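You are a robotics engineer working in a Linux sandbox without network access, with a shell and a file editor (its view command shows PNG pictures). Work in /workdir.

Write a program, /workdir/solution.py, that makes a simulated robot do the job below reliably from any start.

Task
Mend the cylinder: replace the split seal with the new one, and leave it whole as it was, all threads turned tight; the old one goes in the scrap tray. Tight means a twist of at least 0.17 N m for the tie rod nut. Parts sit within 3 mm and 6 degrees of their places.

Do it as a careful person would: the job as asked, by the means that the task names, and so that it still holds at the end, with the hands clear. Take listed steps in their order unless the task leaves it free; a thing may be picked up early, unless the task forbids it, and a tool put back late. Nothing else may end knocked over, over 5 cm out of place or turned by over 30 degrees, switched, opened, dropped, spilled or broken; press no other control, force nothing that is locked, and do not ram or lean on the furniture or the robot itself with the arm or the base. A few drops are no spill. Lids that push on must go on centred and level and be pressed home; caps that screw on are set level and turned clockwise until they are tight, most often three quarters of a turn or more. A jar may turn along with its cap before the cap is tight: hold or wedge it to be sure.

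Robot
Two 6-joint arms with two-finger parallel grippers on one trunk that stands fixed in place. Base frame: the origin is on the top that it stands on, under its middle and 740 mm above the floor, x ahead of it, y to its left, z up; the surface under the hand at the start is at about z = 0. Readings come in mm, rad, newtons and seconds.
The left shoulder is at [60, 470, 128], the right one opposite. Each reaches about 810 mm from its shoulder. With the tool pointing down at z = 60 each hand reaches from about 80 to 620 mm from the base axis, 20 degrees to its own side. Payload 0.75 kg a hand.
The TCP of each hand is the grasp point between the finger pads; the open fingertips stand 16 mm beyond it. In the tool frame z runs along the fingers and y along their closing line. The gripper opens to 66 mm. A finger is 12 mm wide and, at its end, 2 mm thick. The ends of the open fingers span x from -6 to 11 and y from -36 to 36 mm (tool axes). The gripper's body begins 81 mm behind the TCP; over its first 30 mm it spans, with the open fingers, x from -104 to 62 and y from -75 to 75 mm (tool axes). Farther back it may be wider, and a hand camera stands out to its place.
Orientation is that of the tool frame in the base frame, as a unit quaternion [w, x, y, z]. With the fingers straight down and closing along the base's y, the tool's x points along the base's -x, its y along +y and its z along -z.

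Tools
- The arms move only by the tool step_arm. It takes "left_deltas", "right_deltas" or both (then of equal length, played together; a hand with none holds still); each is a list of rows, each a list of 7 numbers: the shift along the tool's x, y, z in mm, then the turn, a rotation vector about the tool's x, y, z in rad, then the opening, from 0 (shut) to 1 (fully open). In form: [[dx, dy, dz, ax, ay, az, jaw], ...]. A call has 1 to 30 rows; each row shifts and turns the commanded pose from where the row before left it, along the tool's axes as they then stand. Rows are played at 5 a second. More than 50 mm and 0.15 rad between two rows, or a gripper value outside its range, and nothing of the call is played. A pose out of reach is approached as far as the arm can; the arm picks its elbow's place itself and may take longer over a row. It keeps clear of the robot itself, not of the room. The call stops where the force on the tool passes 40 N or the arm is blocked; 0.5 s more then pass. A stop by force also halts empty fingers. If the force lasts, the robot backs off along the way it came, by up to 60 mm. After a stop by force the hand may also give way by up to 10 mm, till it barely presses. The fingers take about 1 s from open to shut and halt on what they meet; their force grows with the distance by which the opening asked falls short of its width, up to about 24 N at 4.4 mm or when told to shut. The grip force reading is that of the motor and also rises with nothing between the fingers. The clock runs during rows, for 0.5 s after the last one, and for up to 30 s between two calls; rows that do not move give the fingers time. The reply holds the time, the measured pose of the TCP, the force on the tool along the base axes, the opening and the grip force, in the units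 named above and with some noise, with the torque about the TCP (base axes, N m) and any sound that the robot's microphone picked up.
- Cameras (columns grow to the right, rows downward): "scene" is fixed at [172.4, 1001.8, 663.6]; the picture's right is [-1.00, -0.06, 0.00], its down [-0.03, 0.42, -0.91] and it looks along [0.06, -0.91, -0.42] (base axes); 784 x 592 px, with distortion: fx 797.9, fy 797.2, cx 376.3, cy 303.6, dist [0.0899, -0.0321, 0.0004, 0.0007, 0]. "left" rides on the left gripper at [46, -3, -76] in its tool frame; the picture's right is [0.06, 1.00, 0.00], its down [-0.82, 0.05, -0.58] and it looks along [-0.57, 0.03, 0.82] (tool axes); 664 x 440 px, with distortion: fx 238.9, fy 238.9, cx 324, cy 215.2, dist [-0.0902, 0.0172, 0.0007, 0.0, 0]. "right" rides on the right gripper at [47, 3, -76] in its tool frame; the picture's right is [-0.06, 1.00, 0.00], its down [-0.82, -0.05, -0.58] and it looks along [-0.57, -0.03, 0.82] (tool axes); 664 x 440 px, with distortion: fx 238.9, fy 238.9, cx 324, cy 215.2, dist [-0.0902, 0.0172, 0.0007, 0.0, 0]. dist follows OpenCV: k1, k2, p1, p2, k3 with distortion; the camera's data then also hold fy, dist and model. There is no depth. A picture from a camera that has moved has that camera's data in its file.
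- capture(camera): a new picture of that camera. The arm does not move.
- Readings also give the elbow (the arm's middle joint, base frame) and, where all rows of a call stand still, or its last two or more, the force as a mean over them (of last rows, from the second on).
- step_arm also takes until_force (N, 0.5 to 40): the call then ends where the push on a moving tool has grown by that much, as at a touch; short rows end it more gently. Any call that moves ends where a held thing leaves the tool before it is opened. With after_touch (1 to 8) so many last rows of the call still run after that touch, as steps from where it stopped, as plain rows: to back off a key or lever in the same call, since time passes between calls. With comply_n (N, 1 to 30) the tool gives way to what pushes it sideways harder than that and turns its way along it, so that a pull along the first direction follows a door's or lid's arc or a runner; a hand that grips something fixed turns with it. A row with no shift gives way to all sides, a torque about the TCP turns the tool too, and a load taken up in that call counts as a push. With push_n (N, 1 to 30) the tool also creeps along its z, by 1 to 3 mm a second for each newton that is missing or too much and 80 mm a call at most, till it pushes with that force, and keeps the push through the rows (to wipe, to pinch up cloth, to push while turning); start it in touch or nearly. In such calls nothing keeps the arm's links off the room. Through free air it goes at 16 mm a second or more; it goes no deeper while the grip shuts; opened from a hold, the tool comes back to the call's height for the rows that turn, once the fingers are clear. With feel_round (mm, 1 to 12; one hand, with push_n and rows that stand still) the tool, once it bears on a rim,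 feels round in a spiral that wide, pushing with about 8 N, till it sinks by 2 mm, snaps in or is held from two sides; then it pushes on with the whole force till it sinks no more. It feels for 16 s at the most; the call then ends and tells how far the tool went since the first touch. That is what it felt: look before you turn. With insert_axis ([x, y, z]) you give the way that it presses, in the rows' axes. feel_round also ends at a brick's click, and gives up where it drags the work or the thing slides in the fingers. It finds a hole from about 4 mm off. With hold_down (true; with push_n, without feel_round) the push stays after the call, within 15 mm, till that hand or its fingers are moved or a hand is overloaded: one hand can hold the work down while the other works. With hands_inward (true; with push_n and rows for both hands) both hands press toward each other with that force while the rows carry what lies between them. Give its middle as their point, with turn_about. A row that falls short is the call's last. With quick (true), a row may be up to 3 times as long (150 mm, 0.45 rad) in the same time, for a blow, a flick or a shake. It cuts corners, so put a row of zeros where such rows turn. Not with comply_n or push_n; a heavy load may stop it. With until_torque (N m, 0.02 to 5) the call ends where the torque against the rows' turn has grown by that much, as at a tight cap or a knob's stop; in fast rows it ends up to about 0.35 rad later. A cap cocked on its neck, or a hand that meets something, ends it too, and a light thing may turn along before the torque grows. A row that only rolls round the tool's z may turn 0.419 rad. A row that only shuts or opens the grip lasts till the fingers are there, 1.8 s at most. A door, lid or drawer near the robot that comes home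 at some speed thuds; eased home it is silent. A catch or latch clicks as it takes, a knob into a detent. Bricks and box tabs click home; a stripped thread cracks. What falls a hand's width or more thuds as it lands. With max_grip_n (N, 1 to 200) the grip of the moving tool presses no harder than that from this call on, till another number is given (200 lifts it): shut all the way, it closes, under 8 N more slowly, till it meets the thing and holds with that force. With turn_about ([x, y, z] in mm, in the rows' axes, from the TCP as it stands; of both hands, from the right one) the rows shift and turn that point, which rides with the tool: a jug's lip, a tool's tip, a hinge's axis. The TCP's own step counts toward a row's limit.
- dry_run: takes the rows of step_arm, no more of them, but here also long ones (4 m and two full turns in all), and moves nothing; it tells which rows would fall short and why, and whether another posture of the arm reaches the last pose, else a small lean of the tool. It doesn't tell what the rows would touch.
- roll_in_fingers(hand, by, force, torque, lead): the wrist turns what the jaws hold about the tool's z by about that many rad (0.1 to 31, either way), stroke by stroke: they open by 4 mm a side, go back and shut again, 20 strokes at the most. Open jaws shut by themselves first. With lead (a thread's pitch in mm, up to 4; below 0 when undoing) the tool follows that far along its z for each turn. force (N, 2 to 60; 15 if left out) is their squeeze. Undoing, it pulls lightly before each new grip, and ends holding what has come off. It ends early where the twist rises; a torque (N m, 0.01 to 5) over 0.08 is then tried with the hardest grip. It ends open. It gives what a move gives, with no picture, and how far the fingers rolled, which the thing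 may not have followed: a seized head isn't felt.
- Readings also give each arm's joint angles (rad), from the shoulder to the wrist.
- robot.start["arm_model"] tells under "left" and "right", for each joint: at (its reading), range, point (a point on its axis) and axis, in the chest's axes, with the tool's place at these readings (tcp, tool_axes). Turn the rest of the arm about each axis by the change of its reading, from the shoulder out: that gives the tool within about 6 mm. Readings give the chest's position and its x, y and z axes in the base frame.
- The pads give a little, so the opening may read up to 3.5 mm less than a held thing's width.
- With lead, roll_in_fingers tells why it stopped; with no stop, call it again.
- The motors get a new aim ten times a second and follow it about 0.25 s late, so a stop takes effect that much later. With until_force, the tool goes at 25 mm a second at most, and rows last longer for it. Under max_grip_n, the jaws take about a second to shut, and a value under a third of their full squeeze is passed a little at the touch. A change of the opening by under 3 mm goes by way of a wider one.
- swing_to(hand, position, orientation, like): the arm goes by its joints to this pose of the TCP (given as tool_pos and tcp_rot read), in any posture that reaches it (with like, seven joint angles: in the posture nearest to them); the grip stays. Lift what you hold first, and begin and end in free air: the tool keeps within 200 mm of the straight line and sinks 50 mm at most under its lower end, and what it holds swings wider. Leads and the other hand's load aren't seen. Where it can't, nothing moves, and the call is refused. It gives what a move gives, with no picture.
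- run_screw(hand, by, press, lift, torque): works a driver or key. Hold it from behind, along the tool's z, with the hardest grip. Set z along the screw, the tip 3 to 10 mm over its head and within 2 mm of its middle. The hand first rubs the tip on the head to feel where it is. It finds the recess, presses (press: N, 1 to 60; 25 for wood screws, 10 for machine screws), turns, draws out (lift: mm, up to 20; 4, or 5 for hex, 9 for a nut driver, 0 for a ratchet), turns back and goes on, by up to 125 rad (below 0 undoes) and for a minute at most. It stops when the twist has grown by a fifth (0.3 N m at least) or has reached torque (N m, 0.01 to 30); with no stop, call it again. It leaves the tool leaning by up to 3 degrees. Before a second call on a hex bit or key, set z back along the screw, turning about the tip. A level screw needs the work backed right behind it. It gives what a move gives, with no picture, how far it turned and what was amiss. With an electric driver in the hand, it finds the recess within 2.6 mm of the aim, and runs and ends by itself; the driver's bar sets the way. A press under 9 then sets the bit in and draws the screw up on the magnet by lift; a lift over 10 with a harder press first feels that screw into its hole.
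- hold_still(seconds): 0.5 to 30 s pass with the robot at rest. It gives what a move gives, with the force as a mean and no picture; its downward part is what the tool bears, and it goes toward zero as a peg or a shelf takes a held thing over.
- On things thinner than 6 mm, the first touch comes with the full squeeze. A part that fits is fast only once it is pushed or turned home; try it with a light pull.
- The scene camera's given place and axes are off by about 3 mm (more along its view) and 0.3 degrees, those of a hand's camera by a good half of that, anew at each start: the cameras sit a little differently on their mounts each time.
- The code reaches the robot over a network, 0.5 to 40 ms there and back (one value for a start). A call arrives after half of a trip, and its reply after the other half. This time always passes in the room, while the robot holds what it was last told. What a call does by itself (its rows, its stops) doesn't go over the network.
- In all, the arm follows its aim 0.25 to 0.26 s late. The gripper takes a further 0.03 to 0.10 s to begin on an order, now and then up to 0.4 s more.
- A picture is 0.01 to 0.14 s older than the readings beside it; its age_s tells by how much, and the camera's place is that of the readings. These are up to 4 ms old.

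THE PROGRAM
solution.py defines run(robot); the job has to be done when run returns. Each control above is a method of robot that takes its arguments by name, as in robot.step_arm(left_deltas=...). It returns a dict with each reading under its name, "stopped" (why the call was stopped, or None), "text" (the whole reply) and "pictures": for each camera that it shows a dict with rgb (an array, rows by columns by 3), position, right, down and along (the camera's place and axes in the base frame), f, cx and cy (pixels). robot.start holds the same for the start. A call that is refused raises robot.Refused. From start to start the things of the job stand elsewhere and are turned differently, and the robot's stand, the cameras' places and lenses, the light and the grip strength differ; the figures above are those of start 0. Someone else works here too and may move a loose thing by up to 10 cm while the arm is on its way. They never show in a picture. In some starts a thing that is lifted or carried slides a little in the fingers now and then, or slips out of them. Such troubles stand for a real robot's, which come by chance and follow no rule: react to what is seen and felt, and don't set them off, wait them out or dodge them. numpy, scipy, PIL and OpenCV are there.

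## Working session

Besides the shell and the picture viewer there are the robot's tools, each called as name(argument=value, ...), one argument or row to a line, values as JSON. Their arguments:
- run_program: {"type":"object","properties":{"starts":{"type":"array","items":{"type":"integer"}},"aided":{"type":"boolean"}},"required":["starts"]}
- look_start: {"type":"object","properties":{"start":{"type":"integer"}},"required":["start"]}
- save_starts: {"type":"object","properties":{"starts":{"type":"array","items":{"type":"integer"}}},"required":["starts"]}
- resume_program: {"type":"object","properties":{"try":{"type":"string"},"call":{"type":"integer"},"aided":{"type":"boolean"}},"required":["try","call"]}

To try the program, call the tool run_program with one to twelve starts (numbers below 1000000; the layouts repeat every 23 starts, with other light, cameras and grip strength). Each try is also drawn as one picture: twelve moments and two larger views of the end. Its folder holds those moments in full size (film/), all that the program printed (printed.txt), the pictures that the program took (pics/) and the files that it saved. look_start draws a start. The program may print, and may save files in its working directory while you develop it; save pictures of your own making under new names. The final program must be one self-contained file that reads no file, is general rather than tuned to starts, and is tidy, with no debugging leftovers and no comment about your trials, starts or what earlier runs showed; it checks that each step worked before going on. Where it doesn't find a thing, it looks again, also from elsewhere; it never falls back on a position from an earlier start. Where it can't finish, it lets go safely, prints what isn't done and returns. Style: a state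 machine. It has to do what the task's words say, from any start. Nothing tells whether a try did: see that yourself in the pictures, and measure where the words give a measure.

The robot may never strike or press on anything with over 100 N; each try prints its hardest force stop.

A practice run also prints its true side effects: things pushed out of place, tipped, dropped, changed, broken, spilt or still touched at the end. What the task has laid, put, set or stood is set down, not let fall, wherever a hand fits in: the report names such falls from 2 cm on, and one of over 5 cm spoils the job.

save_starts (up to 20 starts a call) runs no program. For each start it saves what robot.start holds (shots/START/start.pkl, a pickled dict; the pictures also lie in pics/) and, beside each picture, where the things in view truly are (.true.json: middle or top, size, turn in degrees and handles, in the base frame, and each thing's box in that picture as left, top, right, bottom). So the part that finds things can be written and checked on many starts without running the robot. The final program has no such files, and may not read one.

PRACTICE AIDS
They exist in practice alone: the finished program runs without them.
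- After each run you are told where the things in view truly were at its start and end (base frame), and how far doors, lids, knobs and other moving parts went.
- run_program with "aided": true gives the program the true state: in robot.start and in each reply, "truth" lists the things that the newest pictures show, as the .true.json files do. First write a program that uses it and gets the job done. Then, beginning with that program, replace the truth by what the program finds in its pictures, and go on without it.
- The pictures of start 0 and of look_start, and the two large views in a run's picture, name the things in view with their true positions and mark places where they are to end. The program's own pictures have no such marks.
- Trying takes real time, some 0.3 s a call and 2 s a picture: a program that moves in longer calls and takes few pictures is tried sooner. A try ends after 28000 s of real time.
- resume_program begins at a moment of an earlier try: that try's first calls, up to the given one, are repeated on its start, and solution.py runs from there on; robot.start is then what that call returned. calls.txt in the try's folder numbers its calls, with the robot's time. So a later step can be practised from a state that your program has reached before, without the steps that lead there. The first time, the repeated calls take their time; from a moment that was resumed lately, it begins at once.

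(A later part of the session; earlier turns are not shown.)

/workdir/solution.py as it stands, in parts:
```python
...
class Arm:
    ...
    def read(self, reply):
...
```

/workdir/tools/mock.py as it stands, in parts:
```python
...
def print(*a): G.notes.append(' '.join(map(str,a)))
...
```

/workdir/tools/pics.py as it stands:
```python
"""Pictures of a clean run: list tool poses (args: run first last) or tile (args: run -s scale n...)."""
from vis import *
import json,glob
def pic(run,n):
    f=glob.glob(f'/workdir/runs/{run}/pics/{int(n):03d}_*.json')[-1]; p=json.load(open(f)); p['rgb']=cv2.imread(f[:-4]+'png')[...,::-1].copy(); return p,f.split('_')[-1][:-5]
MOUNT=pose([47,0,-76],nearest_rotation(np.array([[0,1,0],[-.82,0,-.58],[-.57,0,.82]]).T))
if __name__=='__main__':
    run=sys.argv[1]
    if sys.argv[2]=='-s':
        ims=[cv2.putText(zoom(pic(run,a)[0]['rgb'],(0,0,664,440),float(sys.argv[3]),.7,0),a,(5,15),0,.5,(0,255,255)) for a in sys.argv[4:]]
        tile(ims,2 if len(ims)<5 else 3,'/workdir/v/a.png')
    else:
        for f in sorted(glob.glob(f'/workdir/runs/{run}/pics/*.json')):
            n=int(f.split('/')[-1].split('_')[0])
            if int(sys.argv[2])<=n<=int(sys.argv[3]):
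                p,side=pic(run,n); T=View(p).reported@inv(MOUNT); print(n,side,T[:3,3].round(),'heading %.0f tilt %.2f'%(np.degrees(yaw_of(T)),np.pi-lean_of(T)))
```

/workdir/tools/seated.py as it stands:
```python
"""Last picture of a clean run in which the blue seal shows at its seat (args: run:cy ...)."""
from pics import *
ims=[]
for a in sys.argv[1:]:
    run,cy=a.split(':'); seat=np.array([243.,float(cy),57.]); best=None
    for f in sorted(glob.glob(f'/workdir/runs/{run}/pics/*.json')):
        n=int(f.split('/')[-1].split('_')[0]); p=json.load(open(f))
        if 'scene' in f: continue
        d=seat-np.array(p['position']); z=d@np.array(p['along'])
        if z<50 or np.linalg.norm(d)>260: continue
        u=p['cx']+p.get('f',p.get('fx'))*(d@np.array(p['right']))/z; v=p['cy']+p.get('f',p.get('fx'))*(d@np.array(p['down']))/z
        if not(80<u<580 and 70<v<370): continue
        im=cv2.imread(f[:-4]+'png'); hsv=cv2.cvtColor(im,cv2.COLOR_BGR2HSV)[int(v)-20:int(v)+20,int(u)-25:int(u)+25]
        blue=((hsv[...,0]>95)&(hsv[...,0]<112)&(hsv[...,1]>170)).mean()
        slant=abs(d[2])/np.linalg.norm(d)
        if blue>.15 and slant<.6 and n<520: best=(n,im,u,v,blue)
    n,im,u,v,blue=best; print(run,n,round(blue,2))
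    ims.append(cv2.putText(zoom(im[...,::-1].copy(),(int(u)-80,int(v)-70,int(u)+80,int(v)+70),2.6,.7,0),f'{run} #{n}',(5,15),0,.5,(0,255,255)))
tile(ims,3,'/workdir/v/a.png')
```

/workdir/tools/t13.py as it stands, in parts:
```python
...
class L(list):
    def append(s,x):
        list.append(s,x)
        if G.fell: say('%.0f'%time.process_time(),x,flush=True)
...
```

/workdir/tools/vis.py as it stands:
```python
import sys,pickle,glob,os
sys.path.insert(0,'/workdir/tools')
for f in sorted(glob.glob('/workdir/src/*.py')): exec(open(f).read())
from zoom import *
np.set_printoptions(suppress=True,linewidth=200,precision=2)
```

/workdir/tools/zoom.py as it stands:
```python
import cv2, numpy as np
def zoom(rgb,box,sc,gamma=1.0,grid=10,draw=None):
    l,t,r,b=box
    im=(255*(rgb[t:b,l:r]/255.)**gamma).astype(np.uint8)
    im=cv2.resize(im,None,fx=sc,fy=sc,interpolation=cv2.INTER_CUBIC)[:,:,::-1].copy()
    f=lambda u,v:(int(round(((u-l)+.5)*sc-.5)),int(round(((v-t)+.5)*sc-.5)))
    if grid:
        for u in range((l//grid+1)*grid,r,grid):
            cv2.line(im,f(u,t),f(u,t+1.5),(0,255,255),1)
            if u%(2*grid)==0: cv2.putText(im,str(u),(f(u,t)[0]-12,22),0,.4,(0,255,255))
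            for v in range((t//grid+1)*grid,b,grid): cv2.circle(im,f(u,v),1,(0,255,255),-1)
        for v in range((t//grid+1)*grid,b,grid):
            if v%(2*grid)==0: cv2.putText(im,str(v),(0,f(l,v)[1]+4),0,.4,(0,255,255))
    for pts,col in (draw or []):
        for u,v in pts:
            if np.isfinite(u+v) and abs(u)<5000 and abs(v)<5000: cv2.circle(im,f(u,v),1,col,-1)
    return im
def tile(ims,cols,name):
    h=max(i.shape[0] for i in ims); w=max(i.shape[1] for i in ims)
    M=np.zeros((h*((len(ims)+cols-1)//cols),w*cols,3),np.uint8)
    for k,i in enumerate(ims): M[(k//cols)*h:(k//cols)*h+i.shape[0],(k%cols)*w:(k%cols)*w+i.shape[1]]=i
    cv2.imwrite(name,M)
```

```bash
cd /workdir/tools; python3 seated.py 042_start256:0 042_start257:0 042_start262:-100 042_start263:0 042_start264:0 042_start66:-100; python3 - <<'EOF'
import glob,cv2
from zoom import tile
ims=[]
for d in sorted(glob.glob('/workdir/runs/04[12]_start*')):
    f=sorted(glob.glob(d+'/film/11_*.png'))[0]; im=cv2.imread(f); im=cv2.resize(im,(320,240),interpolation=cv2.INTER_AREA)
    ims.append(cv2.putText(im,d.split('start')[-1],(5,18),0,.6,(0,255,255),2))
tile(ims,6,'/workdir/v/b.png')
EOF
python3 pics.py 042_start256 20 1100 | sort -n | awk '{gsub(/[\[\]]/," "); printf "%s%s(%d,%d,%d) ", $1,substr($2,1,1),$3,$4,$5} END{print ""}'
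```

```text
042_start256 456 0.3
042_start257 427 0.41
042_start262 427 0.32
042_start263 434 0.16
042_start264 406 0.58
042_start66 446 0.29
20r(243,-51,277) 25l(264,17,204) 28l(263,17,170) 80l(263,19,200) 84l(235,140,57) 90l(232,136,77) 95r(212,-21,203) 97r(212,-23,174) 148r(212,-24,201) 152r(281,-147,54) 157r(283,-145,73) 162l(205,18,199) 164l(206,18,176) 210l(207,20,202) 213l(306,137,57) 219l(310,140,77) 223r(267,-20,204) 225r(269,-23,173) 282r(238,-84,265) 285r(269,-20,209) 287r(268,-23,181) 300r(243,-80,268) 303r(268,-22,208) 305r(268,-22,183) 318r(267,-25,203) 321r(356,-134,59) 327r(358,-132,76) 331l(236,-11,209) 333l(237,-10,179) 336l(236,-9,156) 342l(236,-10,181) 344l(237,-9,207) 347l(237,-11,236) 349l(94,155,69) 354l(95,149,96) 357l(237,-11,206) 359l(237,-11,171) 361l(236,-12,145) 367l(236,-12,110) 372l(236,-12,134) 374l(235,-11,183) 376l(236,-11,274) 378l(233,227,99) 383l(234,228,138) 388r(271,-24,206) 390r(263,-14,148) 392r(248,-3,88) 396r(249,-2,70) 402r(250,-3,79) 404r(251,-5,138) 406r(251,-5,210) 410r(239,-287,72) 415r(241,-289,84) 419r(82,-82,73) 421r(85,-84,39) 429r(85,-84,60) 432r(251,-4,212) 434r(251,-4,202) 443r(249,-5,141) 448r(251,-4,93) 452r(251,-4,72) 456r(250,-3,85) 462l(233,225,140) 464l(233,225,104) 470l(233,226,115) 472l(235,-14,271) 474l(237,-12,250) 478l(236,-9,190) 482l(237,-11,147) 492l(236,-13,111) 496l(235,-12,145) 500l(94,151,107) 502l(95,150,70) 516l(83,212,272) 520l(97,150,104) 522l(95,148,67) 528l(95,150,84) 530l(238,-11,242) 532l(236,-11,219) 537l(236,-8,215) 541l(235,-10,193) 544l(236,-10,158) 548l(236,-9,183) 553l(230,134,88) 555l(234,137,46) 567l(233,137,69) 569l(265,17,207) 571l(266,16,178) 578l(265,17,168) 627l(265,19,179) 632r(282,-146,80) 634r(282,-144,46) 639r(281,-145,63) 641r(212,-24,197) 643r(212,-22,176) 650r(211,-23,168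) 690r(213,-25,180) 696l(308,138,76) 698l(309,137,45) 703l(311,138,64) 705l(207,16,199) 707l(208,17,177) 711l(207,17,167) 757l(206,18,177) 762r(355,-130,79) 764r(357,-132,45) 772r(358,-132,66) 774r(266,-24,200) 776r(269,-24,175) 780r(268,-23,169) 820r(272,-25,180) 826l(265,16,203) 828l(264,17,174) 856l(264,19,181) 861r(212,-24,203) 863r(211,-21,180) 876r(212,-22,180) 881l(208,18,203) 883l(206,18,175) 897l(208,19,178) 902r(271,-21,203) 904r(267,-24,173) 925r(267,-23,177) 930l(264,17,206) 932l(265,17,172) 943l(266,19,183) 948r(211,-22,202) 950r(211,-22,174) 961r(212,-24,180) 966l(208,16,202) 968l(206,18,175) 987l(206,19,180) 992r(270,-19,204) 994r(268,-24,172) 1009r(267,-24,177) 1014l(263,18,203) 1016l(264,17,178) 1026l(264,20,180) 1032r(211,-21,204) 1034r(211,-22,174) 1046r(212,-23,177) 1051l(210,17,202) 1053l(206,18,175) 1066l(207,18,184) 1071r(267,-20,203) 1073r(269,-23,173) 1083r(267,-24,180) 
```

View /workdir/v/a.png

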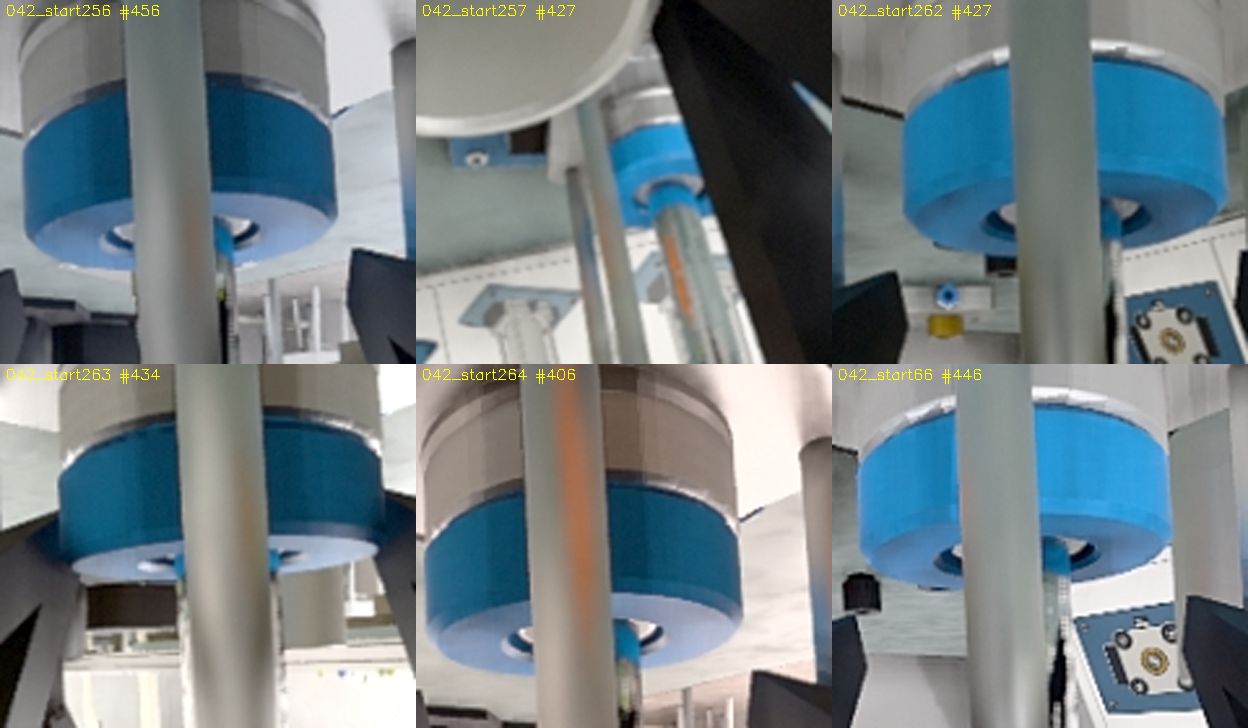

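View /workdir/v/b.png

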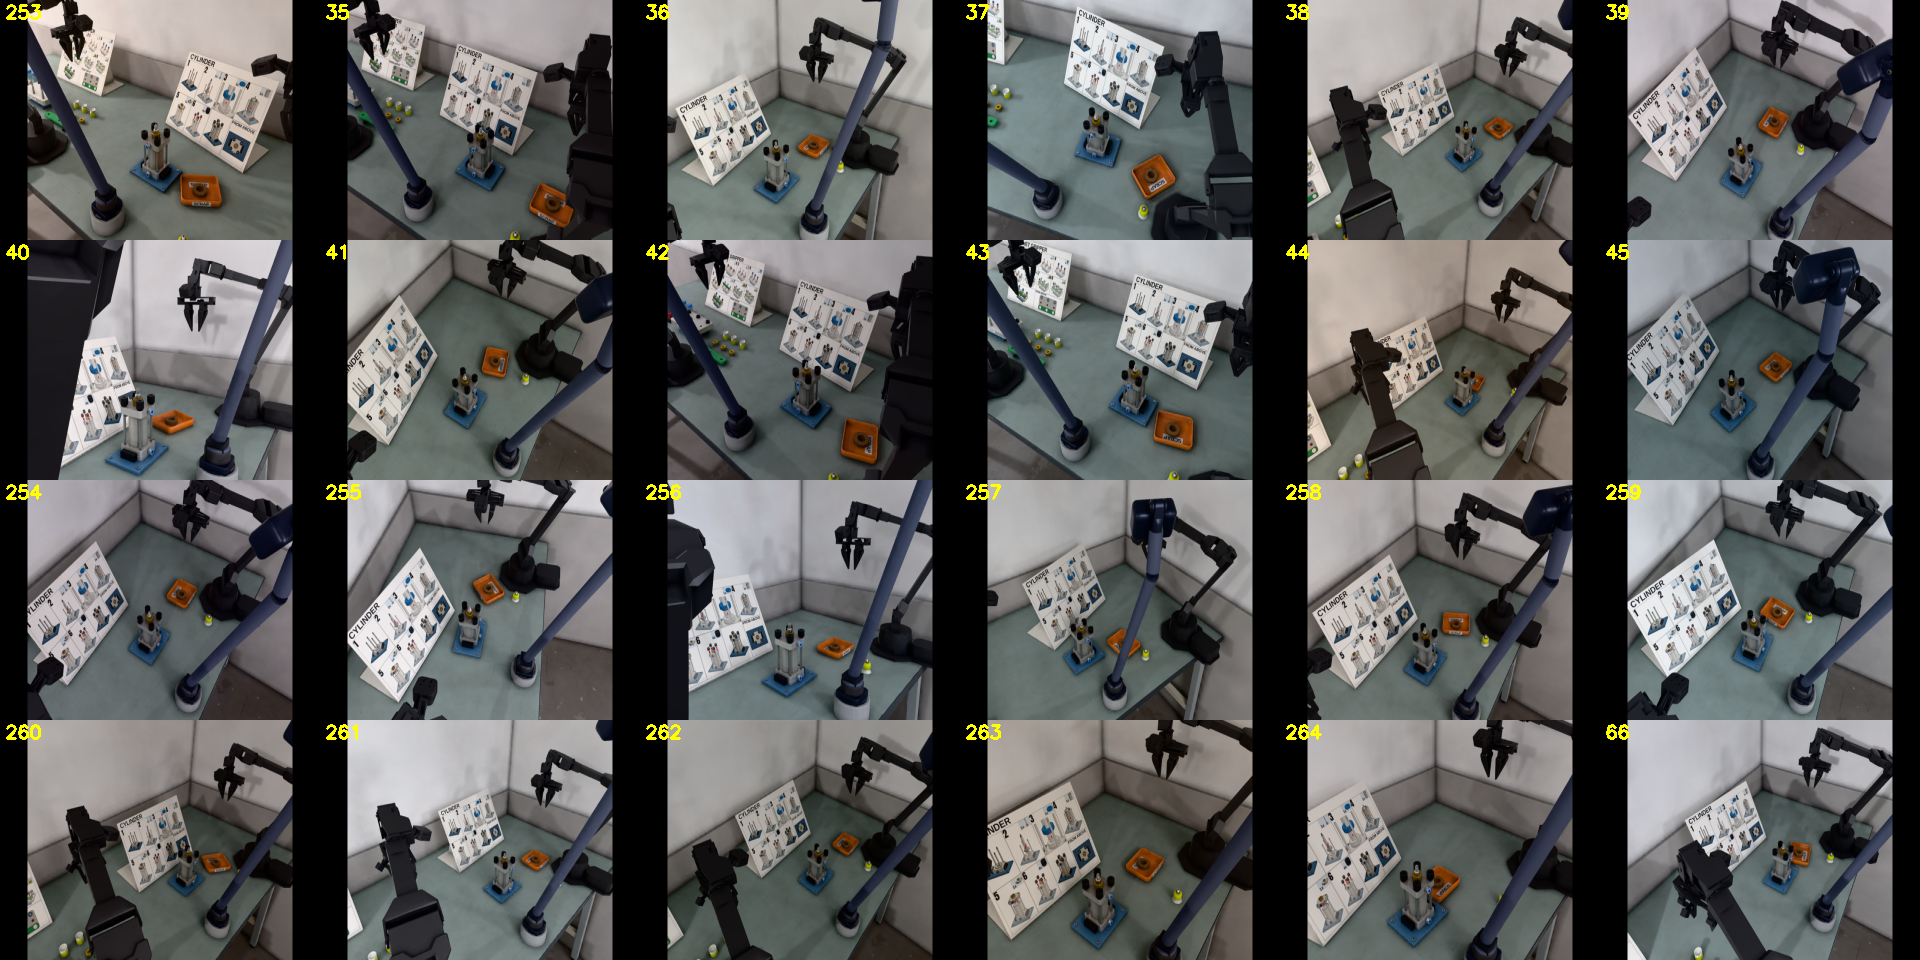

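```bash
cd /workdir; cmp solution.py runs/042_start66/solution.py && cmp solution.py runs/041_start35/solution.py && echo "identical to tried file"; grep -n "^import\|^from" solution.py; grep -n -i "truth\|open(\|pickle\|imwrite\|debug\|trial\|todo\|earlier\|\bstarts\b\|sleep" solution.py; grep -n "print(" solution.py; python3 - <<'EOF'
import ast,re,collections
s=open('solution.py').read(); t=ast.parse(s); w=collections.Counter(re.findall(r'\w+',s))
names={n.name for n in ast.walk(t) if isinstance(n,(ast.FunctionDef,ast.ClassDef))}|{x.id for n in t.body if isinstance(n,ast.Assign) for y in n.targets for x in ast.walk(y) if isinstance(x,ast.Name)}
print('used once:',sorted(n for n in names if w[n]==1 and w[n.upper()]==0 or w[n]==1 and n.isupper()))
EOF
sed -n 1,14p solution.py
```

```text
identical to tried file
3:from dataclasses import dataclass
4:from enum import Enum, auto
5:from functools import lru_cache
7:import cv2
8:import numpy as np
1284:        """Takes an arm from one of its lookouts, or from where it starts, straight to another."""
1836:        print(f"Setback: {what}.")
2262:            print("Not done: the cylinder has not been touched.")
2266:            print("Not done: " + ", ".join(f"{part.name} ({state.name.lower()})" for part, state in work.items()))
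2268:            print("The cylinder has its new seal and is whole and tight; the split seal is in the scrap tray.")
used once: []
"""Mends a tie rod cylinder: takes it apart, scraps the split seal, fits the new one and tightens the nuts."""

from dataclasses import dataclass
from enum import Enum, auto
from functools import lru_cache

import cv2
import numpy as np

# --------------------------------------------------------------------------------------
# Rigid motions: 4 x 4 matrices, millimetres and radians
# --------------------------------------------------------------------------------------

X, Y, Z = np.eye(3)
```

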